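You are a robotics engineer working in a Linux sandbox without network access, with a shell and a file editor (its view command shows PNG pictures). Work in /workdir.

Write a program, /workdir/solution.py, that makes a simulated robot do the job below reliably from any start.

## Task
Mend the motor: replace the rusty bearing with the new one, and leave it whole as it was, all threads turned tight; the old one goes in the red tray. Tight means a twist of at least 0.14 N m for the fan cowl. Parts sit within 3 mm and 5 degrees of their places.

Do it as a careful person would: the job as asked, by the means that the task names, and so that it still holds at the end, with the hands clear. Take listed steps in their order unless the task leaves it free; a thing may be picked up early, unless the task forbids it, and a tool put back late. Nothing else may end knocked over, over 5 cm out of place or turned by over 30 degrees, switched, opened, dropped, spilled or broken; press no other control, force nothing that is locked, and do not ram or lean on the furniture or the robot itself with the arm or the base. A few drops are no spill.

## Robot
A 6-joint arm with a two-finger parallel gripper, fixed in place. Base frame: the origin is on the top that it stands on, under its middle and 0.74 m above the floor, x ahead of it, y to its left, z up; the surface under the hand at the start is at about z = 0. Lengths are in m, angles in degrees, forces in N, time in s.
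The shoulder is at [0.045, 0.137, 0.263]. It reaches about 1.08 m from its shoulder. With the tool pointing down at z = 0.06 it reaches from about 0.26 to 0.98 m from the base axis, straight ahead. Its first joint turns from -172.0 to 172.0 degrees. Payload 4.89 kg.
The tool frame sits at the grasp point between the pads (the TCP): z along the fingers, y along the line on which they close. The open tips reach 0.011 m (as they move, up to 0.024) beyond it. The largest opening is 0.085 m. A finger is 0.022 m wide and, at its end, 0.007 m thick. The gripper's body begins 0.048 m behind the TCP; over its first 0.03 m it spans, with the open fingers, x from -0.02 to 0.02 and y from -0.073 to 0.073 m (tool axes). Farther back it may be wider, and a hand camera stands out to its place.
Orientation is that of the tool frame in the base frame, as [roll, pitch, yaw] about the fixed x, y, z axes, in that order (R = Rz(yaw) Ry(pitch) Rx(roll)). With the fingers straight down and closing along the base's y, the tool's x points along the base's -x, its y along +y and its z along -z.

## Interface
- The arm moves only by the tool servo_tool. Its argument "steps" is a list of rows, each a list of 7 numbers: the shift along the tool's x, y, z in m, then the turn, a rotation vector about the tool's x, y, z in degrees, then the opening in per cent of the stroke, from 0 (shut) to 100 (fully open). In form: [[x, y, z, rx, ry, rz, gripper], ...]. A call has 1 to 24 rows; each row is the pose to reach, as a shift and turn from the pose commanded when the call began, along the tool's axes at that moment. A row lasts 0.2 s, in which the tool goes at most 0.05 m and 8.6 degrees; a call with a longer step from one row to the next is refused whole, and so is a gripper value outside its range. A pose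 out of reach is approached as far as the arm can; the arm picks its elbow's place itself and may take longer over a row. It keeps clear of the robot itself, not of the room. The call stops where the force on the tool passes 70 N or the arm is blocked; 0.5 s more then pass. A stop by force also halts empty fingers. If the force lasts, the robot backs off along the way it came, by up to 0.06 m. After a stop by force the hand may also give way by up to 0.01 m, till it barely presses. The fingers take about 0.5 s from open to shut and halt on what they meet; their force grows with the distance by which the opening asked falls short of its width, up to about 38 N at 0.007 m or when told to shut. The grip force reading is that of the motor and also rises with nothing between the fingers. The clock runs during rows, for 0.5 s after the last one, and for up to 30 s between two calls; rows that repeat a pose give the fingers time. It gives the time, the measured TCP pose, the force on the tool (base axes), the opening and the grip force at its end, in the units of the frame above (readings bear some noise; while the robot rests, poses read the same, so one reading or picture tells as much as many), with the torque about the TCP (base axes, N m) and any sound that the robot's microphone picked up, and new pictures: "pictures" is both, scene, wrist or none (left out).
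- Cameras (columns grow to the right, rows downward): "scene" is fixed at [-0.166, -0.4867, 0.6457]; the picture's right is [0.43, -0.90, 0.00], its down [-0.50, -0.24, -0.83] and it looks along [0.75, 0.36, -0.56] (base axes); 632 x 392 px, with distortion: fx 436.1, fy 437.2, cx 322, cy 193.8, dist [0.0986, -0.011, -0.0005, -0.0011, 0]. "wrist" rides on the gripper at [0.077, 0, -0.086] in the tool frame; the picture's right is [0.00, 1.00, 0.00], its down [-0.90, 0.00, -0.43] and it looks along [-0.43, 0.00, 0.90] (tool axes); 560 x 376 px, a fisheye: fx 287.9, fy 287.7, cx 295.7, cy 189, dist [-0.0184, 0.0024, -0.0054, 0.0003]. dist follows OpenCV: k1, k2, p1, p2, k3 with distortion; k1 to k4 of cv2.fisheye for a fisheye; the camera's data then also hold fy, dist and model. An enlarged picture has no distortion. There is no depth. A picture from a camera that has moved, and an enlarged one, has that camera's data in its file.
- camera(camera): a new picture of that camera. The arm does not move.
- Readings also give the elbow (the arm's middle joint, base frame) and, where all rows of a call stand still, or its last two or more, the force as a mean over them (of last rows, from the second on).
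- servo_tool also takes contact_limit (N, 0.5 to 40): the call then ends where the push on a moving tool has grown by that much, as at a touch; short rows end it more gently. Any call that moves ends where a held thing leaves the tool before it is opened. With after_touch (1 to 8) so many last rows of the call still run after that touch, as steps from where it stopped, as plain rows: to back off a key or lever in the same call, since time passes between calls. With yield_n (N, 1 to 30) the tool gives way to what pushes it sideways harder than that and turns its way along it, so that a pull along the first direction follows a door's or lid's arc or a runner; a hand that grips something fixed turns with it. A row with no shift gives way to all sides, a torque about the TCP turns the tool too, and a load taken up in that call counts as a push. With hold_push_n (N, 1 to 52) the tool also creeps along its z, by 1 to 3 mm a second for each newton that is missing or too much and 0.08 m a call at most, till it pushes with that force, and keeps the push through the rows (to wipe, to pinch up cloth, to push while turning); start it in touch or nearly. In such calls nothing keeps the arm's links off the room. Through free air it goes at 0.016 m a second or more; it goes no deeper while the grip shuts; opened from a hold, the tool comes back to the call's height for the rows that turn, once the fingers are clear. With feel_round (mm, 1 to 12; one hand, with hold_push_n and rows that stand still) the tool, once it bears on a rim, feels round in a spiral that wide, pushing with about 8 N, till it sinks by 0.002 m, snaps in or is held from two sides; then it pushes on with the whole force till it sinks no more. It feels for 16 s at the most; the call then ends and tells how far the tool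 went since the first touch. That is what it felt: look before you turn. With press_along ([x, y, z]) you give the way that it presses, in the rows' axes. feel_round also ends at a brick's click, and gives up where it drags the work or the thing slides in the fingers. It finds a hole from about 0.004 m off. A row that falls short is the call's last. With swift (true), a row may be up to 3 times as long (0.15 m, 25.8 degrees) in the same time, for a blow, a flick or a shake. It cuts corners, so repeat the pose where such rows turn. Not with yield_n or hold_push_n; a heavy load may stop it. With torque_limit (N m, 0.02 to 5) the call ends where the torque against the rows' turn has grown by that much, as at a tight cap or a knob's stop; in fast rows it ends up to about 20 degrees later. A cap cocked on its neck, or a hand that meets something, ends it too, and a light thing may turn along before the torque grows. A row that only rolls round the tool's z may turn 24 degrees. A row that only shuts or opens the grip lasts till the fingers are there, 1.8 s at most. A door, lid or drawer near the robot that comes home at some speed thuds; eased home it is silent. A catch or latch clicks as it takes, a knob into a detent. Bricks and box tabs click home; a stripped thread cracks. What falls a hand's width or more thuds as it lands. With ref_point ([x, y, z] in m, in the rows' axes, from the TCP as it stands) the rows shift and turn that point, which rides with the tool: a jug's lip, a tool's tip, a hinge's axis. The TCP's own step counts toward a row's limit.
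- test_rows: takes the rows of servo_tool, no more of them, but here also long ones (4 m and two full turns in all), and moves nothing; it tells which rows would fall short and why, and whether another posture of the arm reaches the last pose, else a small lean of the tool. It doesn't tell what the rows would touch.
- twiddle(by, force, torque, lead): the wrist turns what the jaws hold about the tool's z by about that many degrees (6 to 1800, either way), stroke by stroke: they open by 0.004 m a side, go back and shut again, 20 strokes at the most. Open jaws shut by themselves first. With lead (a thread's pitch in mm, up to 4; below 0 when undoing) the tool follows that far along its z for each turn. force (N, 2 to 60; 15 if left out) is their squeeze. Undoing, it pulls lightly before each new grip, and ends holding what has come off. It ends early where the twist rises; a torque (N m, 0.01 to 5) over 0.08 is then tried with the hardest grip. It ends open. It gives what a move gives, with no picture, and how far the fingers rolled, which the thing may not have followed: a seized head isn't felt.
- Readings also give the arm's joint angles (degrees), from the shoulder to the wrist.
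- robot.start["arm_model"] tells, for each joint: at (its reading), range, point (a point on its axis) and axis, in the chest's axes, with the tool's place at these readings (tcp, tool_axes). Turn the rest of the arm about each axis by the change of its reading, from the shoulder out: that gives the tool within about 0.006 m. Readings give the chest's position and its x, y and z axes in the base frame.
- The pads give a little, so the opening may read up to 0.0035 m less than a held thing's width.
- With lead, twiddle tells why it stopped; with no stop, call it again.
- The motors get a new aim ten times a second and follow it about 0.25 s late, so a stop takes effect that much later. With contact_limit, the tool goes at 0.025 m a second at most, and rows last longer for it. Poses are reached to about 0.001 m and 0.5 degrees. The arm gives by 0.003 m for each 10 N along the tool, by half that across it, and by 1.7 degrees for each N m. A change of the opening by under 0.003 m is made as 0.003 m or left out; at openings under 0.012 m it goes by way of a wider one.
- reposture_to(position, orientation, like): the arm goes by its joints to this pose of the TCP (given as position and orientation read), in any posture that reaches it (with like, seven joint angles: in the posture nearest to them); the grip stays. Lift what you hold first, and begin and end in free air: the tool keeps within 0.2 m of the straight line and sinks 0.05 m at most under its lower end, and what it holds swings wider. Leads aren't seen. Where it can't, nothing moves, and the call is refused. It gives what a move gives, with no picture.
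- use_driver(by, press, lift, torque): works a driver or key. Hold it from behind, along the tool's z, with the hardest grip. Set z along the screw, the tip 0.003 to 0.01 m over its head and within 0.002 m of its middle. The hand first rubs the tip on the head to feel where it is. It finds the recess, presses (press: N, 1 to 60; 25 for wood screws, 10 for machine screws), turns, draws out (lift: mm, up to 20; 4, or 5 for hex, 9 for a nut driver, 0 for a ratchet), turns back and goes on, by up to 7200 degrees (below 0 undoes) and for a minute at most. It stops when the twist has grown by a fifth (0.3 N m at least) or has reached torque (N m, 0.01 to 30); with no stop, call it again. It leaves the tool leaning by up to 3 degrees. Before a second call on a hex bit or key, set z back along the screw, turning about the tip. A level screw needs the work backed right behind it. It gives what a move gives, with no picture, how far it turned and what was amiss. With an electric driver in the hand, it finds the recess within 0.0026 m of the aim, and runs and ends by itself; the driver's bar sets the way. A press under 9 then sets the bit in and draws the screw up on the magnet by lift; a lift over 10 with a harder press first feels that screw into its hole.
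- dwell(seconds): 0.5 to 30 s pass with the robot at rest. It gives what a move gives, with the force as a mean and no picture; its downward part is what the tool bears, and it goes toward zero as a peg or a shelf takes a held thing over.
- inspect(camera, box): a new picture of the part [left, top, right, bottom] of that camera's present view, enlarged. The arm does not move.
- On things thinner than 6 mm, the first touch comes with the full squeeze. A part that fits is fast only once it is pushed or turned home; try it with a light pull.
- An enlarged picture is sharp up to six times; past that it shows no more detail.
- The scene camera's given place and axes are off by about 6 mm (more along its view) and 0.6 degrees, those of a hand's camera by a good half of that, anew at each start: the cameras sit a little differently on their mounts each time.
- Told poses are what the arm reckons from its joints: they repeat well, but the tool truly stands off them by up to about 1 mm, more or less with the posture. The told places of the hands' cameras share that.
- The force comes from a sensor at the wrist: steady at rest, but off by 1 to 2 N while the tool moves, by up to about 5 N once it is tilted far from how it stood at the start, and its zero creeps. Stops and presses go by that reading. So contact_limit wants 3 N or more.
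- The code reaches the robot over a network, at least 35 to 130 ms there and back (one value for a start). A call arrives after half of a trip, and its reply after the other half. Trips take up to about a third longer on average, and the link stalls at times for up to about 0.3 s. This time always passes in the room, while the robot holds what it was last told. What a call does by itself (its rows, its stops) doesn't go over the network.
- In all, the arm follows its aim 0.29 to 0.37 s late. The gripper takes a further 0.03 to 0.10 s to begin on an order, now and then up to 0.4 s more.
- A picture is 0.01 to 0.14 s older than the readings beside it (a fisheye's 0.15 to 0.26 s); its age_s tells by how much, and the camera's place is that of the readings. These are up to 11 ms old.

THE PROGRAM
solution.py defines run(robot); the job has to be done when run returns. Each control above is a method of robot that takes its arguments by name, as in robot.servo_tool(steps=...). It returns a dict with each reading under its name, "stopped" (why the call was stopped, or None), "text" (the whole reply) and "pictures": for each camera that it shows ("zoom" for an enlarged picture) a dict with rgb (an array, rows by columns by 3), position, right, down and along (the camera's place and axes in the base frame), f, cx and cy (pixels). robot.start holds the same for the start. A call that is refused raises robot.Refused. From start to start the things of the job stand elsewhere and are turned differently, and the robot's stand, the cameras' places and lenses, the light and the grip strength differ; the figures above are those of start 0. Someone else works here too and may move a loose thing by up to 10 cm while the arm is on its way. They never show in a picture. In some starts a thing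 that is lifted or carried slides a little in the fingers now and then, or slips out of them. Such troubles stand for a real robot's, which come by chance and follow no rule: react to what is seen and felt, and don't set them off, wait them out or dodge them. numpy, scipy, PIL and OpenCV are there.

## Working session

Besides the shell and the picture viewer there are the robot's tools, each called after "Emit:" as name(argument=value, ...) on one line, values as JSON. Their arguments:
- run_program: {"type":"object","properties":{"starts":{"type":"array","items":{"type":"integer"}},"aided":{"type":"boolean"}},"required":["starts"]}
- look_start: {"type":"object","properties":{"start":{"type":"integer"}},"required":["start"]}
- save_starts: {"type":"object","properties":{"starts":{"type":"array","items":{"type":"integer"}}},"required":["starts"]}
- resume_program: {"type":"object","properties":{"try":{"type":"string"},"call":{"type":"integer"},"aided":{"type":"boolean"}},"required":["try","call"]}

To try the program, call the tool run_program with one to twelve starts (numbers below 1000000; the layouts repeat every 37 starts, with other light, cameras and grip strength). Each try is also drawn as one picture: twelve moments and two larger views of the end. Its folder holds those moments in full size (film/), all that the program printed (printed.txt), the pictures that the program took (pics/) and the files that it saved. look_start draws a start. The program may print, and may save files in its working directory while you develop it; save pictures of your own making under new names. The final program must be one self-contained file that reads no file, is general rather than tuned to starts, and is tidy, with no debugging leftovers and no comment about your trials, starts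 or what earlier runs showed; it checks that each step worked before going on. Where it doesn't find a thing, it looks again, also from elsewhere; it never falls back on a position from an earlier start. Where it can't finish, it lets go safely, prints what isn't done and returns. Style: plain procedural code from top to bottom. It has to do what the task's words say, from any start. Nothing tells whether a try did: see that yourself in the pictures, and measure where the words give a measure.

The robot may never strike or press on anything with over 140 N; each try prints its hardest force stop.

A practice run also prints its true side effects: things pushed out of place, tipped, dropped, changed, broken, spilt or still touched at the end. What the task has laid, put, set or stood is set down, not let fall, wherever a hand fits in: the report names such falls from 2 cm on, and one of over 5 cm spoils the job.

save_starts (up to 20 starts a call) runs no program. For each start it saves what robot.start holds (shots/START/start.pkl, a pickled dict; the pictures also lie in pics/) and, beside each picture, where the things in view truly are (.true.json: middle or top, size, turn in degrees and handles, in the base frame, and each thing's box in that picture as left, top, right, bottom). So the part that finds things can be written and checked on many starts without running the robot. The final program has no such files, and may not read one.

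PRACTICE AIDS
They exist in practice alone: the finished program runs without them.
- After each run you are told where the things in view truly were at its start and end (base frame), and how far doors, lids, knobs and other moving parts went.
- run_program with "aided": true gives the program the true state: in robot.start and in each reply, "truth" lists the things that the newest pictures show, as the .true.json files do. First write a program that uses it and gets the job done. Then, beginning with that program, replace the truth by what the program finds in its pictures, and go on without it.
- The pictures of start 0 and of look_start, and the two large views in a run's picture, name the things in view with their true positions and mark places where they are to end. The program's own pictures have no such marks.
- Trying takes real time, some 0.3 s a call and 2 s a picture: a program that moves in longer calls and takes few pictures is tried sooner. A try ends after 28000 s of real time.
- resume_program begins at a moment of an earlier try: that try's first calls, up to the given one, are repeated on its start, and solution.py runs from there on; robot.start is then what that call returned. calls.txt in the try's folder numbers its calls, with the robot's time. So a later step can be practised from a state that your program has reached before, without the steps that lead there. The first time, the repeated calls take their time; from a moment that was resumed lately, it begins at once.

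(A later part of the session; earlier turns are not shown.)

```bash
cd /workdir; sed -n 481,1000p dev/main.py
```

```text
    return look_at(part, guess, 0.008, (-0.008, -0.004, 0, 0.004))


def look_around(part):
    """The part's pose, seen from close by, if it stands anywhere in the wrist camera's view."""
    below = np.array([*arm.place[:2], part.height + 0.002])
    scores, grid = ring_scores(wrist_picture(), part.rings, below, UP, 0.33, 0.001)
    for point in peaks(scores, grid, 3, 0.02, 0.33):
        pose = look_at(part, point)
        if pose and part is SHIELD:  # its hollow side can pass for its top
            turned = Pose(pose.top - part.height * UP, -UP)
            turned, share = pose_in(close_up(pose.top, 0.045), part, turned, 0.012, np.arange(-4, 2) * 0.005)
            if share > 0.85:
                return turned
        if pose:
            go_over(pose.top[:2], pose.top[2] + 0.06)
            return look_at(part, pose.top)
    return None


def examine(part, point):
    """The share that two views show of the part, however it lies near a point, and its pose."""
    pics, poses = [], []
    for way in circle(1, 8)[:, :2]:
        xy = at_ease(point[:2] + 0.6 * (CARRY_HEIGHT - point[2]) * way)
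        if (xy - bench.motor) @ bench.front > -0.02:
            go_over(xy, CARRY_HEIGHT, camera_toward(xy, way))
            pics.append(close_up(point, 0.06))
            poses += likely_poses(pics[-1], part, point)
    rated = [(shares_seen(pics, part, pose) + [0], pose) for pose in poses]
    shares, pose = max(rated, key=lambda trial: sum(trial[0]), default=([0, 0], None))
    return shares[1], pose


def turn_round(near):
    """Stand high over a place three ways, so that the bench all round it can be seen."""
    xy = at_ease(near, 0.42, 0.78)
    for roll in (-120, 0, 120):
        go_over(xy, SURVEY_HEIGHT, pointing_down(xy, roll))
        yield


def viewpoints(near):
    """Go to ever more places from which the bench round a point can be seen."""
    go_over(at_ease(near), CARRY_HEIGHT)
    yield
    yield from turn_round(bench.motor)
    for side in (0.25, -0.25):
        yield from turn_round(bench.motor + 0.15 * bench.front + side * bench.along)


def survey():
    return [smoothed(wrist_picture()) for _ in turn_round(bench.motor)]


def changed_places():
    """The motor's top and the places on the bench that no longer look as they did at first."""
    grid = level_grid([*bench.motor, 0.015], 0.45, 0.003)
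    changed = False
    for first, now in zip(bench.at_first, survey()):
        change = np.log((colours(now, grid) + 12) / (colours(first, grid) + 12))
        changed |= np.linalg.norm(change - np.nanmedian(change, (0, 1)), axis=-1) > 0.3
    offsets = grid[..., :2] - bench.motor
    changed &= (offsets @ bench.front > -0.08) & (np.linalg.norm(offsets, axis=-1) > 0.05)
    blots = ndimage.gaussian_filter(1.0 * ndimage.binary_opening(changed), 4)
    return [np.array([*bench.motor, SHAFT_TIP]), *(spot + 0.01 * UP for spot in peaks(blots, grid, 10, 0.05, 0.2))]


def search_bench(part):
    """The pose of a loose part: it is looked for standing first, then lying in any way."""
    for _ in viewpoints(bench.seen[part]):
        pose = look_around(part)
        if pose:
            return pose
    trials = []
    for point in changed_places():
        trials.append(examine(part, point))
        share, pose = max(trials, key=lambda trial: trial[0])
        if share > 0.72:
            break
    if share < LEAST_SHARE:
        raise Unfinished(f"the {part.name} is nowhere to be seen")
    return pose


def find_tray():
    """Stand over the red tray and note its middle."""
    for _ in viewpoints(bench.tray):
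        for _ in range(3):
            middle = red_tray(wrist_picture(), arm.place[:2], 0.35)
            if middle is None:
                break
            bench.tray = middle
            if np.linalg.norm(at_ease(middle) - arm.place[:2]) < 0.03:
                return
            go_over(at_ease(middle), CARRY_HEIGHT)
    raise Unfinished("the red tray is nowhere to be seen")


def room_round(free, pitch):
    """For each point of a grid, the distance to the nearest one that is not free."""
    return pitch * ndimage.distance_transform_edt(np.pad(ndimage.median_filter(free, 3), 1))[1:-1, 1:-1]


def handy(grid):
    """Which points of a grid lie well in front of the motor and in easy reach."""
    offsets = grid[..., :2] - bench.motor
    return ((offsets @ bench.front > 0.12) & (np.linalg.norm(offsets, axis=-1) > 0.21)
            & (np.abs(np.linalg.norm(grid[..., :2] - BASE_AXIS, axis=-1) - 0.6) < 0.23))


def free_spot():
    """A place on the bare bench with room for a part and the fingers."""
    for side in (0, 0.12, -0.12):
        xy = at_ease(bench.motor + 0.23 * bench.front + side * bench.along)
        go_over(xy, CARRY_HEIGHT)
        grid = level_grid([*xy, 0], 0.3, 0.004)
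        room = room_round(is_green(colours(smoothed(wrist_picture()), grid)), 0.004)
        distance = np.linalg.norm(grid[..., :2] - bench.motor, axis=-1)
        usable = handy(grid) & (room > 0.06)
        if usable.any():
            return best((1 + np.minimum(room, 0.08) - 0.2 * distance) * usable, grid)[1][:2]
    raise Unfinished("there is no free place on the bench")


def can_lean(spot, way):
    """Whether the arm can lay the hand down from a place in a direction, its own joints well up."""
    wrist = spot + 0.24 * way
    aside = (np.degrees(np.arctan2(way[1], way[0])) - first_joint(wrist) + 180) % 360 - 180
    return way @ bench.front > 0.4 and 35 < abs(aside) < 80 and 0.42 < np.linalg.norm(wrist - BASE_AXIS) < 0.8


def turning_place():
    """A place on the bare bench and a direction from it in which the hand has room to lie down."""
    grid = level_grid([*bench.motor, 0], 0.9, 0.005)
    bare = np.any([is_green(colours(pic, grid)) for pic in survey()], 0)
    outline = cv2.convexHull(cv2.findNonZero(bare.astype(np.uint8)))
    beyond = cv2.fillConvexPoly(np.zeros(bare.shape, np.uint8), outline, 1) == 0
    clearance = room_round(bare | beyond, 0.005)

    def merit(spot, way):
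        lane = (spot + np.outer(np.arange(0, 0.31, 0.02), way) - grid[0, 0, :2]) / 0.005
        room = ndimage.map_coordinates(clearance, lane.T, order=0).min()
        return min(room, 0.1) - 0.1 * np.linalg.norm(spot - bench.motor)

    spots = grid[handy(grid) & (room_round(bare, 0.005) > 0.07)][::7, :2]
    options = [(spot, way) for spot in spots for way in circle(1, 24)[:, :2] if can_lean(spot, way)]
    if not options:
        raise Unfinished("there is no room on the bench to turn a part over")
    return max(options, key=lambda option: merit(*option))


# ---------------------------------------------------------------- finding the motor

def approach(xy):
    """Bring the hand from its start to high over a place, keeping hand and upper arm off the sign."""
    here, z = arm.place[:2], arm.place[2]
    outward = unit(here - BASE_AXIS)
    behind = (xy - here) @ bench.front - SIGN_DISTANCE
    if behind > 0:
        aside = here - np.clip(0.12 - behind, 0, 0.04) * bench.front
        way = [[*aside, z], [*aside, max(z, min(z + 0.12, 0.5))],
               [*at_ease(aside, 0, 0.49), SIGN_CLEARANCE], [*at_ease(xy, 0, 0.49), SIGN_CLEARANCE]]
    else:
        outward -= min(0, outward @ bench.front) * bench.front
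        way = [[*(here + max(0, 0.45 - np.linalg.norm(here - BASE_AXIS)) * outward), z]]
    for place in [*way, [*xy, SURVEY_HEIGHT]]:
        if move(place, step=0.02, contact_limit=8):
            raise Unfinished("the way to the motor is blocked")


def calibrate(guess):
    """Find the motor's axis and the wrist camera's offset from three views of the cowl."""
    blocks, tops = [], []
    for roll in (120, 0, -120):
        go_over(guess, CARRY_HEIGHT, pointing_down(guess, roll))
        pose = look_at(COWL, [*guess, COWL_TOP], 0.016, (-0.008, -0.004, 0, 0.004, 0.008))
        if not pose:
            return False
        blocks.append(np.hstack([-measured_turn().as_matrix(), np.eye(3)[:, :2]]))
        tops.append(pose.top - COWL_TOP * UP)
    blocks, tops = np.vstack(blocks), np.concatenate(tops)
    answer = np.linalg.lstsq(blocks, tops, rcond=None)[0]
    if np.abs(blocks @ answer - tops).max() > 0.0015:
        return False
    arm.camera_error += answer[:3]
    bench.motor = answer[3:]
    return True


def find_motor():
    """Pick the motor and the red tray out of the scene picture, then measure from close by."""
    for attempt in range(3):
        scene = arm.robot.camera(camera="scene")["pictures"]["scene"]
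        for guess in motor_candidates(scene):
            bench.tray = red_tray(scene, guess, 0.35)
            if bench.tray is None:
                continue
            bench.motor, bench.along = guess, unit(guess - bench.tray)
            bench.front = np.array([bench.along[1], -bench.along[0]])
            approach(guess)
            go_over(guess, SURVEY_HEIGHT - 0.04, pointing_down(guess, 120))
            pose = look_at(COWL, [*guess, COWL_TOP], 0.06, (-0.007, 0, 0.007))
            if pose and calibrate(pose.top[:2]):
                return
            rise(SURVEY_HEIGHT)
        move(at_height(0.45 + 0.08 * attempt), step=0.02, contact_limit=8)
    raise Unfinished("the motor is nowhere to be seen")


# ---------------------------------------------------------------- handling the parts

def gripping_turn(pose, spin=0):
    """How to hold the hand to take a loose part across its width."""
    xy = pose.top[:2]
    way = working_turn(xy).apply([1, 0, 0])
    if lies_flat(pose):
        way = Rotation.from_euler("z", spin, degrees=True).apply(way)
    else:
        camera = xy + 0.08 * unit(pose.normal[:2]) - bench.motor
        crowded = np.linalg.norm(camera) < 0.08 or camera @ bench.front < -0.02
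        way = -pose.normal if crowded and way @ pose.normal < 0 else pose.normal
    beside_motor = pose.top[2] < COWL.seat and np.linalg.norm(xy - bench.motor) < 0.09
    return leaning(xy, way, -15) if beside_motor else camera_toward(xy, way)


def reach_round(part, pose, turn, shift=0):
    """Lower the open fingers round a part, a little aside if asked; return whether they get there."""
    middle = pose.top - part.height / 2 * pose.normal
    z = max(FINGERTIP, middle[2] + part.reach - part.height / 2 - 0.008 * np.hypot(*pose.normal[:2]))
    try:
        go_over(middle[:2] + turn.apply([shift, 0, -0.012])[:2], z + 0.045, turn)
        if not lower(z, step=0.004) or arm.place[2] < z + 0.003:
            return True
    except Retry:
        pass
    rise(z + 0.045)
    return False


def feel_for_room(part, pose):
    """Try one way after another to get the narrowly opened fingers round a hemmed-in part."""
    open_to(part.width + 0.006)
    spins = (0, 22, -22, 45, -45, 68, -68, 90) if lies_flat(pose) else (0,)
    return any(reach_round(part, pose, gripping_turn(pose, spin), shift)
               for spin in spins for shift in (0.008, -0.008))


def grasp(part, pose, turn):
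    """Get the fingers round a part, see that it is still there and shut them."""
    open_to(part.width + 0.025)
    if not reach_round(part, pose, turn):
        if on_shaft(pose) or not feel_for_room(part, pose):
            raise HemmedIn("the fingers do not go down round it")
    elif tilt(pose) < UPRIGHT:
        there = look_at(part, pose.top, 0.008, (0,))
        if not there or np.linalg.norm(there.top - pose.top) > 0.004:
            raise Retry("it is not between the fingers")
    open_to(0)
    if abs(arm.reading["grip_width"] - part.width) > 0.004:
        raise Retry("the fingers did not get hold of it")
    arm.held = part


def unscrew():
    for _ in range(3):
        reading = call("twiddle", by=-1440, lead=-2, force=30, torque=0.6)
        adopt_measured_pose()
        if "still held" in reading["text"]:
            return
        if "rose" in reading["text"]:  # it rests against the start of its thread
            call("twiddle", by=180, lead=2, force=30, torque=COWL_TWIST)
    arm.held = None
    raise Retry("it does not come off its thread")


def pull_off():
    """Draw the held part up until it no longer clings to the motor."""
    start = measured_place()[2]
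    while push() < -3 or measured_place()[2] < start + 0.004:
        if push() < -50 or arm.place[2] > start + 0.05:
            raise Retry("it is stuck")
        move(arm.place + 0.003 * UP, step=0.0015)


def set_down(part, xy, floor, turn=None):
    """Lower the held part until it bears at a place, and let go."""
    go_over(xy, floor + part.reach + 0.03, turn)
    if not lower(floor + 0.012, step=0.002):
        raise Retry("nothing bears it")
    bench.seen[part] = xy
    open_to(part.width + 0.015)
    rise(floor + part.height + 0.06)


def stand_up(part, pose):
    """Set a toppled part down as nearly upright as the hand can turn it, so that it rights itself."""
    spot, way = turning_place()
    grasp(part, pose, gripping_turn(pose))
    pull_off()
    if tilt(pose) > 135:
        set_down(part, spot, 0, camera_toward(spot, way))
        pose = Pose(np.array([*spot, 0]), -UP)
        grasp(part, pose, leaning(spot, way, LEAN_CAMERA_DOWN))
    x, _, z = arm.turn.inv().apply(pose.normal)
    lean = np.clip(np.degrees(np.arctan2(x, -z)), LEAN_CAMERA_DOWN, LEAN_CAMERA_UP)
    set_down(part, spot, 0, leaning(spot, way, lean))


def take(part):
    """Get a part into the hand, upright, from the motor or from wherever it lies."""
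    open_to(STROKE)
    by_motor = np.linalg.norm(bench.seen[part] - bench.motor) < 0.1
    pose = by_motor and look_on_motor(part) or search_bench(part)
    bench.seen[part] = pose.top[:2]
    if on_shaft(pose):
        grasp(part, Pose(np.array([*bench.motor, pose.top[2]]), UP), working_turn(bench.motor))
        if part is COWL:
            unscrew()
        else:
            pull_off()
        rise(SHAFT_TIP + part.reach + 0.015, step=0.005)
    elif tilt(pose) < UPRIGHT:
        grasp(part, pose, gripping_turn(pose))
    else:
        stand_up(part, pose)
        raise Retry("it had to be stood up first")
    rise(CARRY_HEIGHT)


def park(part):
    spot = free_spot()
    set_down(part, spot, 0)
    if not look_at(part, [*spot, part.height], 0.016):
        raise Retry("it does not stand where it was put")


def scrap(part):
    """Lay the held part in the red tray, leaning the hand where the robot's base is in the way."""
    find_tray()
    outward = unit(np.r_[bench.tray, 0])
    for lean, shift in ((0, 0), (10, 0.01), (20, 0.015), (30, 0.02)):
        xy = bench.tray + shift * outward[:2]
        turn = Rotation.from_rotvec(lean * np.cross(UP, outward), degrees=True) * working_turn(xy)
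        if reachable([*xy, TRAY_FLOOR + part.reach - 0.01], turn):
            break
    else:
        raise Unfinished("the red tray is out of reach")
    set_down(part, xy, TRAY_FLOOR, turn)
    if not in_tray(part):
        raise Retry("it does not lie in the red tray")


def in_tray(part):
    find_tray()
    pose = look_at(part, [*bench.tray, TRAY_FLOOR + part.height], 0.05, (0,))
    return bool(pose) and pose.top[2] < TRAY_FLOOR + part.height + 0.01


def put_on_shaft(part):
    """Line the held part up with the shaft and lower it until it bears just above its seat."""
    bench.seen[part] = bench.motor
    go_over(bench.motor, SHAFT_TIP + part.reach + 0.02)
    pose = look_in_hand(part)
    if not pose or tilt(pose) > 6 or np.linalg.norm(pose.top[:2] - bench.motor) > 0.005:
        park(part)
        raise Retry("it sits askew in the fingers")
    underside = pose.top - part.height * pose.normal - measured_place()
    move([*(bench.motor - underside[:2]), arm.place[2]])
    seated = part.seat - underside[2]
    lower(seated - 0.003, step=0.003)
    if measured_place()[2] > seated + 0.0045:
        move(hold_push_n=14, feel_round=3)
    if measured_place()[2] > seated + (0.018 if part is NEW else 0.007):
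        rise(CARRY_HEIGHT, step=0.005)
        park(part)
        raise Retry("it does not go onto the shaft")


def press_home(part):
    """Press a part down the shaft with the fingertips, one on either side of the shaft."""
    home = part.seat + part.height + FINGERTIP
    open_to(part.width + 0.015)
    go_over(bench.motor, SHAFT_TIP + FINGERTIP + 0.012)
    open_to(part.press_gap)
    lower(home - 0.004, step=0.003)
    if measured_place()[2] > home + (0.018 if part is NEW else 0.007):
        raise Retry("it stands too high to be pressed")
    while not (arm.snapped and part is not NEW) and arm.place[2] > home - 0.03:
        if push() > (42 if part is NEW and measured_place()[2] < home + 0.0015 else 52):
            break
        arm.opening = 100 * arm.reading["grip_width"] / STROKE
        move(arm.place - 0.002 * UP, step=0.001)
    gap = measured_place()[2] - home
    rise(measured_place()[2] + 0.003, step=0.005)
    rise(CARRY_HEIGHT - 0.02)
    if gap > 0.002 or not (arm.snapped or part is NEW):
        raise Retry("it did not go home")


def screw_on(part):
    """Turn the held cowl onto its thread, then try that it bears the twist."""
    for _ in range(2):
        reading = call("twiddle", by=1440, lead=2, force=30, torque=COWL_TWIST)
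        if "rose" in reading["text"]:
            break
    adopt_measured_pose()
    open_to(0)
    for _ in range(12):
        move(turn=arm.turn * Rotation.from_rotvec([0, 0, 0.7], degrees=True))
        twist = arm.reading["moment"][2]
        if twist > 0.8 * COWL_TWIST:
            break
    open_to(STROKE)
    if twist < 0.8 * COWL_TWIST:
        raise Retry("it does not turn tight")


def refit(part):
    arm.snapped = False
    put_on_shaft(part)
    if part is COWL:
        screw_on(part)
    else:
        press_home(part)
    open_to(STROKE)
    pose = look_on_motor(part)
    if not pose or tilt(pose) > 4 or pose.top[2] > part.seat + part.height + 0.003:
        raise Retry("it does not sit in its place")


def relax():
    """Take the strain off the arm, open the fingers and lift them clear."""
    arm.held = None
    move(measured_place())
    open_to(min(STROKE, arm.reading["grip_width"] + 0.015))
    rise(CARRY_HEIGHT, step=0.01)


def handle(part, deliver):
    """Take a part and deliver it, beginning afresh whenever that goes wrong."""
    for _ in range(TRIES):
        try:
            if arm.held is not part:
                take(part)
            deliver(part)
            return
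        except Retry as trouble:
            reason = f"{part.name}: {trouble}"
            print(reason)
            if arm.held is None or arm.place[2] < CARRY_HEIGHT - 0.001:
                relax()
            if isinstance(trouble, HemmedIn) and deliver is scrap and in_tray(part):
                return
    raise Unfinished(reason)


def let_go_safely():
    try:
        if arm.held:
            rise(CARRY_HEIGHT, step=0.005)
            set_down(arm.held, free_spot(), 0)
        relax()
    except (Unfinished, Retry, arm.robot.Refused) as trouble:
        print(f"The hand could not be cleared: {trouble}.")


def run(robot):
    vars(arm).update(robot=robot, reading=robot.start, opening=100.0, held=None, snapped=False,
                     camera_error=np.zeros(3))
    adopt_measured_pose()
    steps = [(COWL, park), (FAN, park), (SHIELD, park), (OLD, scrap),
             (NEW, refit), (SHIELD, refit), (FAN, refit), (COWL, refit)]
    try:
        find_motor()
        bench.at_first = survey()
        bench.seen = dict.fromkeys((COWL, FAN, SHIELD, OLD, NEW), bench.motor)
        bench.seen[NEW] = search_bench(NEW).top[:2]
        while steps:
            handle(*steps[0])
            steps.pop(0)
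        steps.append((OLD, scrap))
        if not in_tray(OLD):
            handle(OLD, scrap)
        go_over(bench.motor, SURVEY_HEIGHT - 0.05)
        print("The motor is mended and the rusty bearing lies in the red tray.")
    except (Unfinished, Retry, robot.Refused) as trouble:
        let_go_safely()
        print(f"Stopped: {trouble}. Not done:", ", ".join(f"{do.__name__} the {part.name}" for part, do in steps))
```

```bash
cd /workdir; cat dev/wrap.py; cat dev/show.sh; cat dev/mk4.sh; cat dev/exp4.py; for r in 034_start10 034_start14; do echo == $r; ls runs/$r | head -20; cat runs/$r/printed.txt | head -40; done
```

```text
# ======== development wrapper
import pickle as _pk, builtins as _b, traceback as _tb, sys as _sys
_LOG = open('log.txt', 'w')
def _log(*a): _b.print(*a, file=_LOG, flush=True)
def print(*a):
    _log('PRINT', *a); _b.print(*a)
_T = {}
_INJECT = __INJECT__
class _Robot:
    def __init__(s, r): s.r = r; s.start = r.start; s.Refused = r.Refused; s.n = 0; s.drops = 0; s.rng = np.random.default_rng(int(r.start['pictures']['scene']['rgb'].sum()))
    def __getattr__(s, name):
        def f(**kw):
            s.n += 1
            who = '>'.join([x.name for x in _tb.extract_stack()[:-1] if x.name not in ('call', 'move', 'run', 'handle', '<module>') and x.name in globals()][-3:])
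            drop = (name == 'servo_tool' and _INJECT and arm.held and s.drops < 3 and len(kw['steps']) > 4 and 'contact_limit' not in kw
                    and abs(kw['steps'][-1][4]) < 5 and s.rng.random() < _INJECT)
            if drop:
                s.drops += 1; k = s.rng.integers(1, len(kw['steps']) - 2); wide = 100 * (arm.held.width + 0.01) / STROKE
                s.r.servo_tool(steps=[x[:6] + [x[6] if i < k else wide] for i, x in enumerate(kw['steps'][:k + 3])])
                s.r.dwell(seconds=1); s.n += 2
                kw = dict(steps=[[0] * 7]); print('INJECT', arm.held.name, who)
            try:
                r = getattr(s.r, name)(**kw)
                if drop: r['stopped'] = 'measured one'
            except s.Refused as e:
                _log(s.n, who, name, 'REFUSED', e); raise
            extra = [l[:130] for l in r['text'].split('\n') if not l.startswith(('time_s', 'position', 'orientation', 'wrist_force', 'moment', 'grip_width', 'grasp_force', 'joint', 'elbow', 'chest', 'mean force'))]
            if name in ('camera', 'inspect'):
                pic = list(r['pictures'].values())[0]
                _pk.dump(dict(pic, tcp=measured_place(), ori=arm.reading['orientation'], err=arm.camera_error.copy(), truth=r.get('truth')), open(f'{s.n:03d}.pkl', 'wb'))
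                _log(s.n, who, name)
            elif name == 'test_rows': _log(s.n, who, name, r['text'])
            else: _log(s.n, who, f"t={r.get('time_s')} p={r.get('position')} o={r.get('orientation')} F={r.get('wrist_force')} Mz={r['moment'][2]} w={r.get('grip_width')} j6={r['joint angles'][-1]}", ' | '.join(extra))
            for t in r.get('truth') or []:
                if 'centre' in t:
                    o = _T.get(t['name'])
                    if o is None or np.abs(np.array(o['centre']) - t['centre']).max() > 0.0015 or abs(o['tilt'] - t['tilt']) > 1:
                        _log('      true', t['name'], t['centre'], 'tilt', t['tilt']); _T[t['name']] = t
            return r
        return f
_look = look_at
_pose_in = pose_in
def pose_in(*a):
    r = _pose_in(*a); _T['last'] = r; return r
def look_at(part, *a, **k):
    f = _look(part, *a, **k); p, sh = _T['last']
    _log('      face', part.name, p.top.round(4), 'share', round(sh, 2), 'tilt', round(tilt(p), 1), 'OK' if f else 'NONE')
    return f
def _spy(name):
    g = globals()[name]
    def f(*a, **k):
        r = g(*a, **k); _log('      ', name, [getattr(x, 'name', x) for x in a], '->', r); return r
    globals()[name] = f
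for _n in ('examine', 'changed_places', 'turning_place'): _spy(_n)
_run = run
def run(robot):
    np.set_printoptions(suppress=True, precision=4)
    try: _run(_Robot(robot))
    except Exception:
        _log(_tb.format_exc()); raise
    _log('motor', getattr(bench, 'motor', None), 'err', arm.camera_error)
#!/bin/bash
# show.sh run pattern range width
awk -v pat="$2" 'BEGIN{f=0} $0~pat{f=1} f' /workdir/runs/$1/log.txt | grep -v "turn_round\|wrist_picture$\|camera$\|inspect$" | sed -e 's/ Mz=[^ ]*//' -e 's/the force on the tool changed by as much.*/TOUCH/' | cut -c1-${4:-200} | sed -n "$3"
#!/bin/bash
# mk4.sh run part do
cd /workdir
python - "$@" <<'P'
import sys,re,pickle,glob
r,part,do=sys.argv[1:4]
L=open(f'runs/{r}/log.txt').read()
m=re.search(r'motor \[(.*?)\] err \[(.*?)\]',L); f=lambda x:'['+','.join(x.split())+']'
tray=[t for p in sorted(glob.glob(f'runs/{r}/*.pkl'))[:12] for t in (pickle.load(open(p,'rb'))['truth'] or []) if t['name']=='red tray'][0]['top'][:2]
s=open('dev/main.py').read()+open('dev/exp4.py').read()+open('dev/wrap.py').read()
for a,b in dict(ERR=f(m[2]),MOTOR=f(m[1]),TRAY=str(tray),PART=part,DO=do,INJECT='0').items(): s=s.replace(f'__{a}__',b)
s=s.replace("int(r.start['pictures']['scene']['rgb'].sum())","1")
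open('solution.py','w').write(s)
P


def run(robot):
    vars(arm).update(robot=robot, reading=robot.start, opening=100.0, held=None, snapped=False, misses=0,
                     camera_error=np.array(__ERR__))
    adopt_measured_pose()
    bench.motor = np.array(__MOTOR__); bench.tray = np.array(__TRAY__)
    bench.along = unit(bench.motor - bench.tray); bench.front = np.array([bench.along[1], -bench.along[0]])
    bench.seen = dict.fromkeys((COWL, FAN, SHIELD, OLD, NEW), arm.place[:2])
    move(at_height(0.21), pictures='wrist')
    robot.start = dict(arm.reading)
    global TRIES; TRIES = 3
    handle(__PART__, __DO__)
== 034_start10
001.pkl
005.pkl
008.pkl
011.pkl
013.pkl
015.pkl
017.pkl
019.pkl
022.pkl
023.pkl
027.pkl
032.pkl
037.pkl
050.pkl
053.pkl
054.pkl
057.pkl
058.pkl
060.pkl
061.pkl
INJECT fan cowl park>free_spot>go_over
fan cowl: it slipped out of the fingers
INJECT fan cowl set_down>go_over>rise
fan cowl: it slipped out of the fingers
fan cowl: it had to be stood up first
INJECT fan cowl stand_up>set_down>go_over
fan cowl: it slipped out of the fingers
fan cowl: the arm does not reach that way
fan cowl: the arm does not reach that way
fan cowl: the arm does not reach that way
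fan cowl: the arm does not reach that way
Stopped: fan cowl: the arm does not reach that way. Not done: park the fan cowl, park the fan, park the end shield, scrap the rusty bearing, refit the new bearing, refit the end shield, refit the fan, refit the fan cowl
== 034_start14
001.pkl
006.pkl
009.pkl
012.pkl
014.pkl
016.pkl
018.pkl
020.pkl
023.pkl
024.pkl
028.pkl
033.pkl
038.pkl
044.pkl
050.pkl
055.pkl
060.pkl
074.pkl
079.pkl
086.pkl
INJECT fan take>rise
fan: it slipped out of the fingers
INJECT rusty bearing take>rise
rusty bearing: it slipped out of the fingers
rusty bearing: the arm does not reach that way
rusty bearing: the arm does not reach that way
rusty bearing: the arm does not reach that way
rusty bearing: the arm does not reach that way
rusty bearing: the arm does not reach that way
rusty bearing: the arm does not reach that way
rusty bearing: the arm does not reach that way
Stopped: rusty bearing: the arm does not reach that way. Not done: scrap the rusty bearing, refit the new bearing, refit the end shield, refit the fan, refit the fan cowl
```

```bash
cd /workdir; grep -n "out of reach" runs/034_start10/log.txt | cut -c1-330 | head; echo; grep -n -B14 -A4 "does not reach" runs/034_start10/log.txt | cut -c1-260 | head -60
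```

```text
492:409 search_bench>examine>go_over t=1410.8 p=[0.0944, -0.366, 0.2096] o=[180.0, -0.2, 122.4] F=[0.1, 0.2, -0.2] Mz=-0.01 w=0.0852 j6=-48.3 out of reach, approached as far as the arm can: row 5 (row 5: the arm would meet the robot's body; short by 0.009 m and 5.0 degree
558:468 search_bench>examine>go_over t=1602.2 p=[0.0929, -0.3661, 0.2104] o=[-179.7, -0.4, 127.0] F=[0.0, 1.1, -0.1] Mz=-0.01 w=0.0852 j6=-52.9 out of reach, approached as far as the arm can: row 6 (row 6: the arm would meet the robot's body; short by 0.015 m and 8.0 degree
628:530 search_bench>examine>go_over t=1796.3 p=[0.0923, -0.3659, 0.2094] o=[-179.9, -0.1, 122.9] F=[-0.2, 0.7, -0.7] Mz=0.0 w=0.0852 j6=-49.2 out of reach, approached as far as the arm can: row 5 (row 5: the arm would meet the robot's body; short by 0.008 m and 4.0 degree
693:588 search_bench>examine>go_over t=1984.8 p=[0.094, -0.3669, 0.2105] o=[179.9, 0.1, 124.2] F=[0.2, 0.8, -0.5] Mz=-0.01 w=0.0852 j6=-50.3 out of reach, approached as far as the arm can: row 5 (row 5: the arm would meet the robot's body; short by 0.006 m and 3.0 degree

479-397 search_bench>examine>go_over t=1339.5 p=[0.6004, -0.2076, 0.21] o=[179.8, 0.1, -90.1] F=[-0.5, 0.6, 0.0] Mz=0.01 w=0.0852 j6=-124.2 
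480-398 search_bench>examine>close_up inspect
481-399 search_bench>examine>go_over t=1351.1 p=[0.6311, -0.1947, 0.2098] o=[179.9, 0.3, -44.8] F=[-0.3, 0.6, -0.1] Mz=-0.01 w=0.0852 j6=-166.9 
482-400 search_bench>examine>close_up inspect
483-       examine ['fan cowl', array([ 0.6004, -0.1639,  0.138 ])] -> (0, None)
484-401 search_bench>examine>go_over t=1366.0 p=[0.4278, -0.3365, 0.2098] o=[-179.8, 0.2, 141.8] F=[0.0, 0.8, -0.2] Mz=-0.01 w=0.0852 j6=-19.8 
485-402 search_bench>examine>go_over t=1370.8 p=[0.2619, -0.4527, 0.2104] o=[-180.0, 0.2, 0.2] F=[0.0, 0.7, -0.3] Mz=0.0 w=0.0852 j6=98.3 
486-403 search_bench>examine>close_up inspect
487-404 search_bench>examine>go_over t=1383.5 p=[0.229, -0.3737, 0.2106] o=[179.9, 0.1, 45.0] F=[-0.4, 0.2, -0.2] Mz=-0.01 w=0.0852 j6=50.2 
488-405 search_bench>examine>close_up inspect
489-406 search_bench>examine>go_over t=1396.9 p=[0.1523, -0.3486, 0.2112] o=[180.0, 0.0, 90.2] F=[0.0, 0.6, -0.1] Mz=-0.01 w=0.0852 j6=-7.2 
490-407 search_bench>examine>go_over t=1398.3 p=[0.1527, -0.3475, 0.2099] o=[180.0, 0.0, 89.7] F=[-0.1, 0.1, 0.0] Mz=0.0 w=0.0852 j6=-6.6 
491-408 search_bench>examine>close_up inspect
492-409 search_bench>examine>go_over t=1410.8 p=[0.0944, -0.366, 0.2096] o=[180.0, -0.2, 122.4] F=[0.1, 0.2, -0.2] Mz=-0.01 w=0.0852 j6=-48.3 out of reach, approached as far as the arm can: row 5 (row 5: the arm would meet the robot's body; short by 0.009 m an
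493:PRINT fan cowl: the arm does not reach that way
494-410 relax t=1412.2 p=[0.0945, -0.366, 0.2096] o=[180.0, -0.2, 122.3] F=[-0.1, 0.1, -0.2] Mz=-0.01 w=0.0852 j6=-48.2 
495-411 relax>open_to t=1413.6 p=[0.0945, -0.366, 0.2096] o=[180.0, -0.2, 122.3] F=[0.0, 0.1, -0.2] Mz=-0.01 w=0.0852 j6=-48.2 
496-412 relax>rise t=1415.0 p=[0.094, -0.3659, 0.2102] o=[180.0, -0.2, 122.9] F=[0.0, 0.3, -0.3] Mz=-0.01 w=0.0852 j6=-48.8 
497-413 take>open_to t=1416.4 p=[0.094, -0.3659, 0.2102] o=[-180.0, -0.2, 122.8] F=[0.1, 0.3, -0.2] Mz=-0.02 w=0.0852 j6=-48.8 
--
545-456 search_bench>examine>go_over t=1531.1 p=[0.6002, -0.2062, 0.21] o=[180.0, -0.2, -90.1] F=[-0.7, 0.6, -0.1] Mz=-0.01 w=0.0852 j6=-124.1 
546-457 search_bench>examine>close_up inspect
547-458 search_bench>examine>go_over t=1542.8 p=[0.6307, -0.1943, 0.2099] o=[179.9, -0.2, -45.2] F=[-0.6, 0.5, -0.2] Mz=-0.02 w=0.0852 j6=-166.4 
548-459 search_bench>examine>close_up inspect
549-       examine ['fan cowl', array([ 0.6004, -0.1639,  0.138 ])] -> (np.int64(0), Pose(top=array([ 0.5888, -0.152 ,  0.0584]), normal=array([ 0.0023,  0.0015, -1.    ])))
550-460 search_bench>examine>go_over t=1557.5 p=[0.4309, -0.3337, 0.2104] o=[-179.9, 0.2, 141.8] F=[0.0, 0.6, -0.4] Mz=-0.01 w=0.0852 j6=-19.4 
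551-461 search_bench>examine>go_over t=1562.3 p=[0.2666, -0.4484, 0.2111] o=[179.8, -0.4, 0.1] F=[0.4, 0.6, -0.9] Mz=-0.02 w=0.0852 j6=98.7 
552-462 search_bench>examine>go_over t=1563.7 p=[0.2679, -0.449, 0.2101] o=[180.0, 0.1, 0.2] F=[-0.3, 0.4, -0.1] Mz=-0.02 w=0.0852 j6=99.0 
553-463 search_bench>examine>close_up inspect
554-464 search_bench>examine>go_over t=1576.5 p=[0.2354, -0.3708, 0.2101] o=[-179.9, 0.3, 45.0] F=[-0.2, 0.4, 0.0] Mz=-0.01 w=0.0852 j6=51.5 
555-465 search_bench>examine>close_up inspect
556-466 search_bench>examine>go_over t=1589.5 p=[0.1594, -0.3459, 0.2102] o=[-179.7, 0.4, 89.7] F=[0.1, 0.6, -0.1] Mz=-0.01 w=0.0852 j6=-5.4 
557-467 search_bench>examine>close_up inspect
558-468 search_bench>examine>go_over t=1602.2 p=[0.0929, -0.3661, 0.2104] o=[-179.7, -0.4, 127.0] F=[0.0, 1.1, -0.1] Mz=-0.01 w=0.0852 j6=-52.9 out of reach, approached as far as the arm can: row 6 (row 6: the arm would meet the robot's body; short by 0.015 m 
559:PRINT fan cowl: the arm does not reach that way
560-469 relax t=1603.7 p=[0.093, -0.3661, 0.2103] o=[-179.7, -0.4, 126.9] F=[-0.1, 1.0, -0.2] Mz=-0.01 w=0.0852 j6=-52.8 
561-470 relax>open_to t=1605.1 p=[0.093, -0.3661, 0.2103] o=[-179.7, -0.4, 126.9] F=[-0.2, 1.0, -0.1] Mz=-0.01 w=0.0852 j6=-52.8 
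562-471 take>open_to t=1606.5 p=[0.093, -0.3661, 0.2103] o=[-179.7, -0.4, 126.9] F=[0.2, 0.9, -0.4] Mz=-0.01 w=0.0852 j6=-52.8 
563-472 search_bench>viewpoints>go_over t=1611.1 p=[0.319, -0.3189, 0.211] o=[-179.6, -0.4, -99.9] F=[-0.8, 0.6, -0.3] Mz=0.0 w=0.0852 j6=-150.2 
--
615-518 search_bench>examine>close_up inspect
616-519 search_bench>examine>go_over t=1737.0 p=[0.6314, -0.1945, 0.21] o=[179.8, 0.0, -45.3] F=[-0.5, 0.5, -0.2] Mz=0.0 w=0.0852 j6=-166.3 
617-520 search_bench>examine>close_up inspect
618-       examine ['fan cowl', array([ 0.6004, -0.1639,  0.138 ])] -> (np.int64(0), Pose(top=array([ 0.5887, -0.1518,  0.0581]), normal=array([ 0.0042,  0.002 , -1.    ])))
619-521 search_bench>examine>go_over t=1752.6 p=[0.4278, -0.3363, 0.2103] o=[-180.0, -0.3, 141.6] F=[0.1, 0.9, -0.5] Mz=0.0 w=0.0852 j6=-19.6 
620-522 search_bench>examine>go_over t=1757.4 p=[0.2616, -0.4512, 0.2103] o=[-180.0, -0.1, -0.2] F=[-0.3, 1.2, -0.6] Mz=-0.01 w=0.0852 j6=98.5 
621-523 search_bench>examine>close_up inspect
622-524 search_bench>examine>go_over t=1769.8 p=[0.2296, -0.3724, 0.2104] o=[-179.9, 0.4, 44.8] F=[0.0, 0.8, -0.7] Mz=-0.01 w=0.0852 j6=50.8 
623-525 search_bench>examine>go_over t=1771.2 p=[0.2283, -0.373, 0.2107] o=[179.8, -0.3, 44.8] F=[-0.2, 0.8, -0.6] Mz=-0.01 w=0.0852 j6=50.2 
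624-526 search_bench>examine>close_up inspect
625-527 search_bench>examine>go_over t=1782.6 p=[0.1519, -0.3486, 0.2103] o=[179.4, -0.3, 90.2] F=[-0.4, 0.5, -0.6] Mz=-0.01 w=0.0852 j6=-7.7 
626-528 search_bench>examine>go_over t=1784.0 p=[0.1523, -0.3474, 0.2092] o=[-179.8, 0.1, 89.7] F=[-0.4, 0.6, -0.1] Mz=0.0 w=0.0852 j6=-6.6 
627-529 search_bench>examine>close_up inspect
628-530 search_bench>examine>go_over t=1796.3 p=[0.0923, -0.3659, 0.2094] o=[-179.9, -0.1, 122.9] F=[-0.2, 0.7, -0.7] Mz=0.0 w=0.0852 j6=-49.2 out of reach, approached as far as the arm can: row 5 (row 5: the arm would meet the robot's body; short by 0.008 m a
629:PRINT fan cowl: the arm does not reach that way
630-531 relax t=1797.7 p=[0.0925, -0.3659, 0.2094] o=[-179.8, -0.1, 122.9] F=[-0.2, 0.7, -0.8] Mz=-0.01 w=0.0852 j6=-49.0 
631-532 relax>open_to t=1799.2 p=[0.0925, -0.3659, 0.2094] o=[-179.8, -0.1, 122.9] F=[-0.2, 0.8, -0.5] Mz=-0.01 w=0.0852 j6=-49.0 
632-533 relax>rise t=1800.6 p=[0.0925, -0.3661, 0.2106] o=[-179.8, -0.1, 122.9] F=[-0.1, 0.8, -0.8] Mz=0.0 w=0.0852 j6=-49.0 
633-534 take>open_to t=1802.0 p=[0.0925, -0.3661, 0.2105] o=[-179.8, -0.1, 122.9] F=[-0.1, 0.9, -0.5] Mz=0.0 w=0.0852 j6=-49.0 
--
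```

```bash
cd /workdir; grep -n -B14 -A4 "does not reach" runs/034_start14/log.txt | cut -c1-260 | head -50
```

```text
217-      true rusty bearing [0.086, -0.295, 0.192] tilt 1
218-157 scrap>set_down>go_over t=354.4 p=[0.0848, -0.2943, 0.2098] o=[161.3, 7.1, -143.3] F=[0.3, 0.0, -0.5] Mz=0.03 w=0.0296 j6=-139.8 
219-      true rusty bearing [0.083, -0.289, 0.192] tilt 20
220-158 scrap>set_down>go_over t=361.6 p=[0.0846, -0.2944, 0.0564] o=[161.3, 7.1, -143.3] F=[-0.4, -0.1, 0.2] Mz=-0.01 w=0.0296 j6=-139.8 
221-      true rusty bearing [0.083, -0.289, 0.039] tilt 20
222-159 scrap>set_down>lower t=365.0 p=[0.0846, -0.2944, 0.0335] o=[161.3, 7.1, -143.3] F=[0.5, 0.0, 0.5] Mz=0.04 w=0.0296 j6=-139.9 stopped in row 14: the force on the tool changed by as much as was asked; the commanded pose now lies on the row's line, as far
223-      true rusty bearing [0.083, -0.289, 0.016] tilt 20
224-160 scrap>set_down>open_to t=366.6 p=[0.0846, -0.2951, 0.0346] o=[161.5, 7.0, -143.3] F=[-0.2, -0.7, 2.6] Mz=0.01 w=0.0448 j6=-139.9 
225-      true rusty bearing [0.087, -0.293, 0.008] tilt 0
226-      true red tray [0.091, -0.291, 0.015] tilt 0
227-161 scrap>set_down>rise t=368.1 p=[0.0845, -0.2946, 0.0732] o=[161.3, 7.1, -143.3] F=[-0.1, 1.0, -1.0] Mz=0.02 w=0.0448 j6=-139.9 
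228-162 viewpoints>go_over>rise t=370.6 p=[0.0851, -0.2942, 0.2106] o=[161.3, 7.1, -143.3] F=[-0.5, -0.1, -0.4] Mz=-0.01 w=0.0448 j6=-139.8 
229-163 find_tray>viewpoints>go_over t=372.4 p=[0.0848, -0.2949, 0.2098] o=[179.9, -0.1, -142.2] F=[0.2, -0.3, -0.3] Mz=0.01 w=0.0448 j6=-149.8 
230-164 find_tray>viewpoints>go_over t=373.3 p=[0.0848, -0.2983, 0.2099] o=[179.9, -0.1, -142.2] F=[0.4, 0.7, -0.7] Mz=-0.01 w=0.0448 j6=-149.4 out of reach, approached as far as the arm can: row 1 (row 1: the arm would meet the robot's body; short by 0.028 m 
231:PRINT rusty bearing: the arm does not reach that way
232-165 relax t=374.6 p=[0.0848, -0.2982, 0.2099] o=[179.9, -0.1, -142.2] F=[0.3, 1.1, -0.6] Mz=-0.01 w=0.0448 j6=-149.4 
233-166 relax>open_to t=376.2 p=[0.0848, -0.2982, 0.2099] o=[179.9, -0.1, -141.7] F=[0.0, 0.8, -0.8] Mz=0.0 w=0.0597 j6=-149.9 
234-167 relax>rise t=377.5 p=[0.0848, -0.2982, 0.2099] o=[179.9, -0.1, -141.7] F=[0.3, 0.7, -0.8] Mz=0.0 w=0.0597 j6=-149.9 
235-168 take>open_to t=379.0 p=[0.0848, -0.2982, 0.2099] o=[179.9, -0.1, -141.7] F=[0.2, 0.9, -0.8] Mz=-0.01 w=0.0851 j6=-149.9 
236-169 search_bench>viewpoints>go_over t=380.0 p=[0.0848, -0.2982, 0.2099] o=[179.9, -0.1, -141.7] F=[0.4, 0.9, -0.8] Mz=-0.01 w=0.0851 j6=-149.9 out of reach, approached as far as the arm can: row 1 (row 1: the arm would meet the robot's body; short by 0.03 
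237:PRINT rusty bearing: the arm does not reach that way
238-170 relax t=381.3 p=[0.0848, -0.2982, 0.2099] o=[179.9, -0.1, -141.7] F=[0.3, 0.7, -0.8] Mz=0.0 w=0.0851 j6=-149.9 
239-171 relax>open_to t=382.6 p=[0.0848, -0.2982, 0.2099] o=[179.9, -0.1, -141.7] F=[0.3, 0.9, -0.7] Mz=0.0 w=0.0851 j6=-149.9 
240-172 relax>rise t=384.0 p=[0.0848, -0.2982, 0.2099] o=[179.9, -0.1, -141.7] F=[0.0, 0.7, -0.6] Mz=-0.01 w=0.0851 j6=-149.9 
241-173 take>open_to t=385.3 p=[0.0848, -0.2982, 0.2099] o=[179.9, -0.1, -141.7] F=[0.4, 0.5, -0.7] Mz=-0.01 w=0.0851 j6=-149.9 
242-174 search_bench>viewpoints>go_over t=386.2 p=[0.0848, -0.2982, 0.2099] o=[179.9, -0.1, -141.7] F=[0.2, 0.7, -0.5] Mz=-0.01 w=0.0851 j6=-149.9 out of reach, approached as far as the arm can: row 1 (row 1: the arm would meet the robot's body; short by 0.03 
243:PRINT rusty bearing: the arm does not reach that way
244-175 relax t=387.6 p=[0.0848, -0.2982, 0.2099] o=[179.9, -0.1, -141.7] F=[0.3, 0.4, -0.6] Mz=-0.01 w=0.0851 j6=-149.9 
245-176 relax>open_to t=388.9 p=[0.0848, -0.2982, 0.2099] o=[179.9, -0.1, -141.7] F=[0.1, 0.5, -0.3] Mz=-0.02 w=0.0851 j6=-149.9 
246-177 relax>rise t=390.2 p=[0.0848, -0.2984, 0.2108] o=[179.9, -0.1, -141.7] F=[-0.2, 0.3, -0.8] Mz=0.01 w=0.0851 j6=-149.9 
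247-178 take>open_to t=391.6 p=[0.0848, -0.2984, 0.2108] o=[179.9, -0.1, -141.7] F=[0.1, 0.3, -0.9] Mz=0.0 w=0.0851 j6=-149.9 
248-179 search_bench>viewpoints>go_over t=392.5 p=[0.0848, -0.2984, 0.2108] o=[179.9, -0.1, -141.7] F=[0.0, 0.4, -1.2] Mz=0.01 w=0.0851 j6=-149.9 out of reach, approached as far as the arm can: row 1 (row 1: the arm would meet the robot's body; short by 0.03 m
249:PRINT rusty bearing: the arm does not reach that way
250-180 relax t=393.8 p=[0.0848, -0.2984, 0.2108] o=[179.9, -0.1, -141.7] F=[0.1, 0.4, -0.9] Mz=0.0 w=0.0851 j6=-149.9 
251-181 relax>open_to t=395.2 p=[0.0848, -0.2984, 0.2108] o=[179.9, -0.1, -141.7] F=[0.0, 0.3, -1.0] Mz=-0.01 w=0.0851 j6=-149.9 
252-182 take>open_to t=396.5 p=[0.0848, -0.2984, 0.2107] o=[179.9, -0.1, -141.7] F=[0.1, 0.3, -0.9] Mz=0.0 w=0.0851 j6=-149.9 
253-183 search_bench>viewpoints>go_over t=397.4 p=[0.0848, -0.2984, 0.2107] o=[179.9, -0.1, -141.7] F=[0.2, 0.6, -1.0] Mz=0.01 w=0.0851 j6=-149.9 out of reach, approached as far as the arm can: row 1 (row 1: the arm would meet the robot's body; short by 0.03 m
254:PRINT rusty bearing: the arm does not reach that way
255-184 relax t=398.8 p=[0.0848, -0.2984, 0.2108] o=[179.9, -0.1, -141.7] F=[0.1, 0.4, -0.9] Mz=0.01 w=0.0851 j6=-149.9 
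256-185 relax>open_to t=400.1 p=[0.0848, -0.2984, 0.2108] o=[179.9, -0.1, -141.7] F=[-0.1, 0.3, -1.0] Mz=0.0 w=0.0851 j6=-149.9 
257-186 take>open_to t=401.4 p=[0.0848, -0.2984, 0.2107] o=[179.9, -0.1, -141.7] F=[-0.3, 0.4, -1.1] Mz=0.0 w=0.0851 j6=-149.9 
258-187 search_bench>viewpoints>go_over t=402.4 p=[0.0848, -0.2984, 0.2107] o=[179.9, -0.1, -141.7] F=[-0.2, 0.2, -0.9] Mz=0.01 w=0.0851 j6=-149.9 out of reach, approached as far as the arm can: row 1 (row 1: the arm would meet the robot's body; short by 0.03 
259:PRINT rusty bearing: the arm does not reach that way
260-188 relax t=403.7 p=[0.0848, -0.2984, 0.2108] o=[179.9, -0.1, -141.7] F=[-0.1, 0.3, -1.1] Mz=0.0 w=0.0851 j6=-149.9 
261-189 relax>open_to t=405.0 p=[0.0848, -0.2984, 0.2108] o=[179.9, -0.1, -141.7] F=[-0.1, 0.3, -0.8] Mz=0.0 w=0.0851 j6=-149.9 
262-190 take>open_to t=406.4 p=[0.0848, -0.2984, 0.2108] o=[179.9, -0.1, -141.7] F=[-0.2, 0.3, -0.9] Mz=0.0 w=0.0851 j6=-149.9 
263-191 search_bench>viewpoints>go_over t=407.3 p=[0.0848, -0.2984, 0.2108] o=[179.9, -0.1, -141.7] F=[0.2, 0.2, -1.0] Mz=0.0 w=0.0851 j6=-149.9 out of reach, approached as far as the arm can: row 1 (row 1: the arm would meet the robot's body; short by 0.03 m 
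264:PRINT rusty bearing: the arm does not reach that way
265-192 relax t=408.6 p=[0.0848, -0.2984, 0.2107] o=[179.9, -0.1, -141.7] F=[0.0, 0.3, -1.3] Mz=0.0 w=0.0851 j6=-149.9 
266-193 relax>open_to t=409.9 p=[0.0848, -0.2984, 0.2108] o=[179.9, -0.1, -141.7] F=[-0.1, 0.2, -1.1] Mz=0.0 w=0.0851 j6=-149.9 
```

```bash
cd /workdir; cat runs/034_start16/printed.txt; grep -n "examine \[\|changed_places \[\|PRINT\|true fan cowl" runs/034_start16/log.txt | cut -c1-300 | tail -40
```

```text
INJECT fan cowl park>free_spot>go_over
fan cowl: it slipped out of the fingers
Stopped: the fan cowl is nowhere to be seen. Not done: park the fan cowl, park the fan, park the end shield, scrap the rusty bearing, refit the new bearing, refit the end shield, refit the fan, refit the fan cowl
4:      true fan cowl [0.55, -0.285, 0.116] tilt 0
54:      true fan cowl [0.55, -0.285, 0.124] tilt 0
56:      true fan cowl [0.55, -0.285, 0.181] tilt 0
58:      true fan cowl [0.55, -0.285, 0.198] tilt 0
59:PRINT INJECT fan cowl park>free_spot>go_over
61:      true fan cowl [0.652, -0.216, 0.028] tilt 180
62:PRINT fan cowl: it slipped out of the fingers
104:       changed_places [] -> [array([ 0.5496, -0.2844,  0.138 ]), array([ 0.6486, -0.2154,  0.025 ]), array([ 0.6006, -0.2304,  0.025 ]), array([ 0.4926, -0.2994,  0.025 ]), array([ 0.5916, -0.3264,  0.025 ]), array([ 0.6996, -0.2154,  0.025 ]), array([ 0.5496, -0.2274,  0.025 ]), array([ 0.6726,
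115:       examine ['fan cowl', array([ 0.5496, -0.2844,  0.138 ])] -> (0, None)
130:       examine ['fan cowl', array([ 0.6486, -0.2154,  0.025 ])] -> (0, None)
142:       examine ['fan cowl', array([ 0.6006, -0.2304,  0.025 ])] -> (0, None)
152:       examine ['fan cowl', array([ 0.4926, -0.2994,  0.025 ])] -> (np.int64(0), Pose(top=array([ 0.4915, -0.3815,  0.0324]), normal=array([-0.3823, -0.924 , -0.0087])))
159:       examine ['fan cowl', array([ 0.5916, -0.3264,  0.025 ])] -> (0, None)
174:       examine ['fan cowl', array([ 0.6996, -0.2154,  0.025 ])] -> (0, None)
188:       examine ['fan cowl', array([ 0.5496, -0.2274,  0.025 ])] -> (0, None)
206:       examine ['fan cowl', array([ 0.6726, -0.1704,  0.025 ])] -> (0, None)
215:       examine ['fan cowl', array([ 0.2436, -0.3564,  0.025 ])] -> (0, None)
225:       examine ['fan cowl', array([ 0.9396, -0.2874,  0.025 ])] -> (0, None)
244:       examine ['fan cowl', array([0.3306, 0.1116, 0.025 ])] -> (0, None)
247:PRINT Stopped: the fan cowl is nowhere to be seen. Not done: park the fan cowl, park the fan, park the end shield, scrap the rusty bearing, refit the new bearing, refit the end shield, refit the fan, refit the fan cowl
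```

```bash
cd /workdir; ls runs/034_start14 | grep -v pkl; ls runs/034_start14/film; grep -n "test_rows" runs/034_start14/log.txt | cut -c1-400; sed -n 195,218p runs/034_start14/log.txt | cut -c1-250; grep -l "meet the robot" runs/*/log.txt
```

```text
calls.txt
film
film.png
log.txt
pics
printed.txt
solution.py
00_0s.png
01_17s.png
02_38s.png
03_58s.png
04_78s.png
05_154s.png
06_182s.png
07_216s.png
08_255s.png
09_301s.png
10_353s.png
11_413s.png
213:153 scrap>reachable test_rows would fall short: row 1 (row 1: the arm would meet the robot's body; short by 0.141 m and 6.0 degrees; no clear posture reaches the last pose from here; it does with the tool turned by [2.0, 15.0, 0.0] degrees about the base axes)
214:154 scrap>reachable test_rows would fall short: row 1 (row 1: the arm would meet the robot's body; short by 0.11 m and 7.0 degrees; no clear posture reaches the last pose from here; it does with the tool turned by [-9.0, 12.0, 2.0] degrees about the base axes)
215:155 scrap>reachable test_rows every row is in reach
      face rusty bearing [ 0.272  -0.4353  0.1281] share 0.8 tilt 1.1 OK
141 take>grasp>open_to t=332.6 p=[0.2726, -0.4344, 0.1899] o=[179.7, -0.3, -126.2] F=[0.5, -0.1, 0.1] Mz=0.02 w=0.0547 j6=-133.5 
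142 grasp>reach_round>go_over t=334.0 p=[0.2726, -0.4344, 0.1899] o=[179.7, -0.3, -126.3] F=[0.4, -0.5, 0.2] Mz=0.01 w=0.0547 j6=-133.5 
143 grasp>reach_round>go_over t=335.3 p=[0.2726, -0.4346, 0.1866] o=[179.7, -0.3, -126.3] F=[-0.3, 0.3, 0.3] Mz=0.01 w=0.0547 j6=-133.5 
144 grasp>reach_round>lower t=338.8 p=[0.2726, -0.4345, 0.1412] o=[179.7, -0.2, -126.3] F=[-0.3, -0.6, 0.5] Mz=0.0 w=0.0547 j6=-133.5 
145 look_at>look_at>close_up inspect
      face rusty bearing [ 0.2723 -0.4352  0.1274] share 0.72 tilt 0.9 OK
146 take>grasp>open_to t=340.4 p=[0.2726, -0.4345, 0.1414] o=[179.7, -0.3, -126.2] F=[-0.3, -1.0, 0.9] Mz=0.02 w=0.0296 j6=-133.6 
147 take>pull_off t=342.0 p=[0.2726, -0.4346, 0.142] o=[179.6, -0.2, -126.2] F=[0.0, -1.0, -7.4] Mz=0.0 w=0.0296 j6=-133.6 
148 take>pull_off t=343.5 p=[0.2727, -0.4349, 0.1472] o=[179.7, -0.3, -126.2] F=[-0.1, 0.2, 0.0] Mz=0.0 w=0.0296 j6=-133.6 
      true rusty bearing [0.273, -0.435, 0.129] tilt 0
149 take>rise t=345.9 p=[0.2725, -0.4349, 0.1755] o=[179.7, -0.3, -126.2] F=[0.0, 0.7, -1.2] Mz=0.0 w=0.0296 j6=-133.6 
      true rusty bearing [0.272, -0.435, 0.157] tilt 0
150 take>rise t=347.4 p=[0.2724, -0.435, 0.2094] o=[179.5, 0.0, -126.3] F=[0.1, 0.0, -0.9] Mz=0.0 w=0.0296 j6=-133.6 
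      true rusty bearing [0.272, -0.435, 0.191] tilt 1
151 find_tray>viewpoints>go_over t=350.5 p=[0.0953, -0.3585, 0.2104] o=[179.7, -0.1, -136.6] F=[0.1, 0.4, -0.7] Mz=0.0 w=0.0296 j6=-149.4 
      true rusty bearing [0.095, -0.359, 0.192] tilt 0
152 scrap>find_tray>wrist_picture camera
153 scrap>reachable test_rows would fall short: row 1 (row 1: the arm would meet the robot's body; short by 0.141 m and 6.0 degrees; no clear posture reaches the last pose from here; it does with the tool turned by [2.0, 15.0, 0.0] degrees about the 
154 scrap>reachable test_rows would fall short: row 1 (row 1: the arm would meet the robot's body; short by 0.11 m and 7.0 degrees; no clear posture reaches the last pose from here; it does with the tool turned by [-9.0, 12.0, 2.0] degrees about the 
155 scrap>reachable test_rows every row is in reach
156 scrap>set_down>go_over t=352.6 p=[0.0862, -0.2945, 0.2107] o=[179.8, 0.2, -141.7] F=[-0.2, -0.7, -0.7] Mz=0.01 w=0.0296 j6=-150.1 
      true rusty bearing [0.086, -0.295, 0.192] tilt 1
157 scrap>set_down>go_over t=354.4 p=[0.0848, -0.2943, 0.2098] o=[161.3, 7.1, -143.3] F=[0.3, 0.0, -0.5] Mz=0.03 w=0.0296 j6=-139.8 
runs/012_start14/log.txt
runs/014_start14/log.txt
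runs/016_start39/log.txt
runs/019_start6/log.txt
runs/024_start6/log.txt
runs/025_start6/log.txt
runs/034_start10/log.txt
runs/034_start14/log.txt
```

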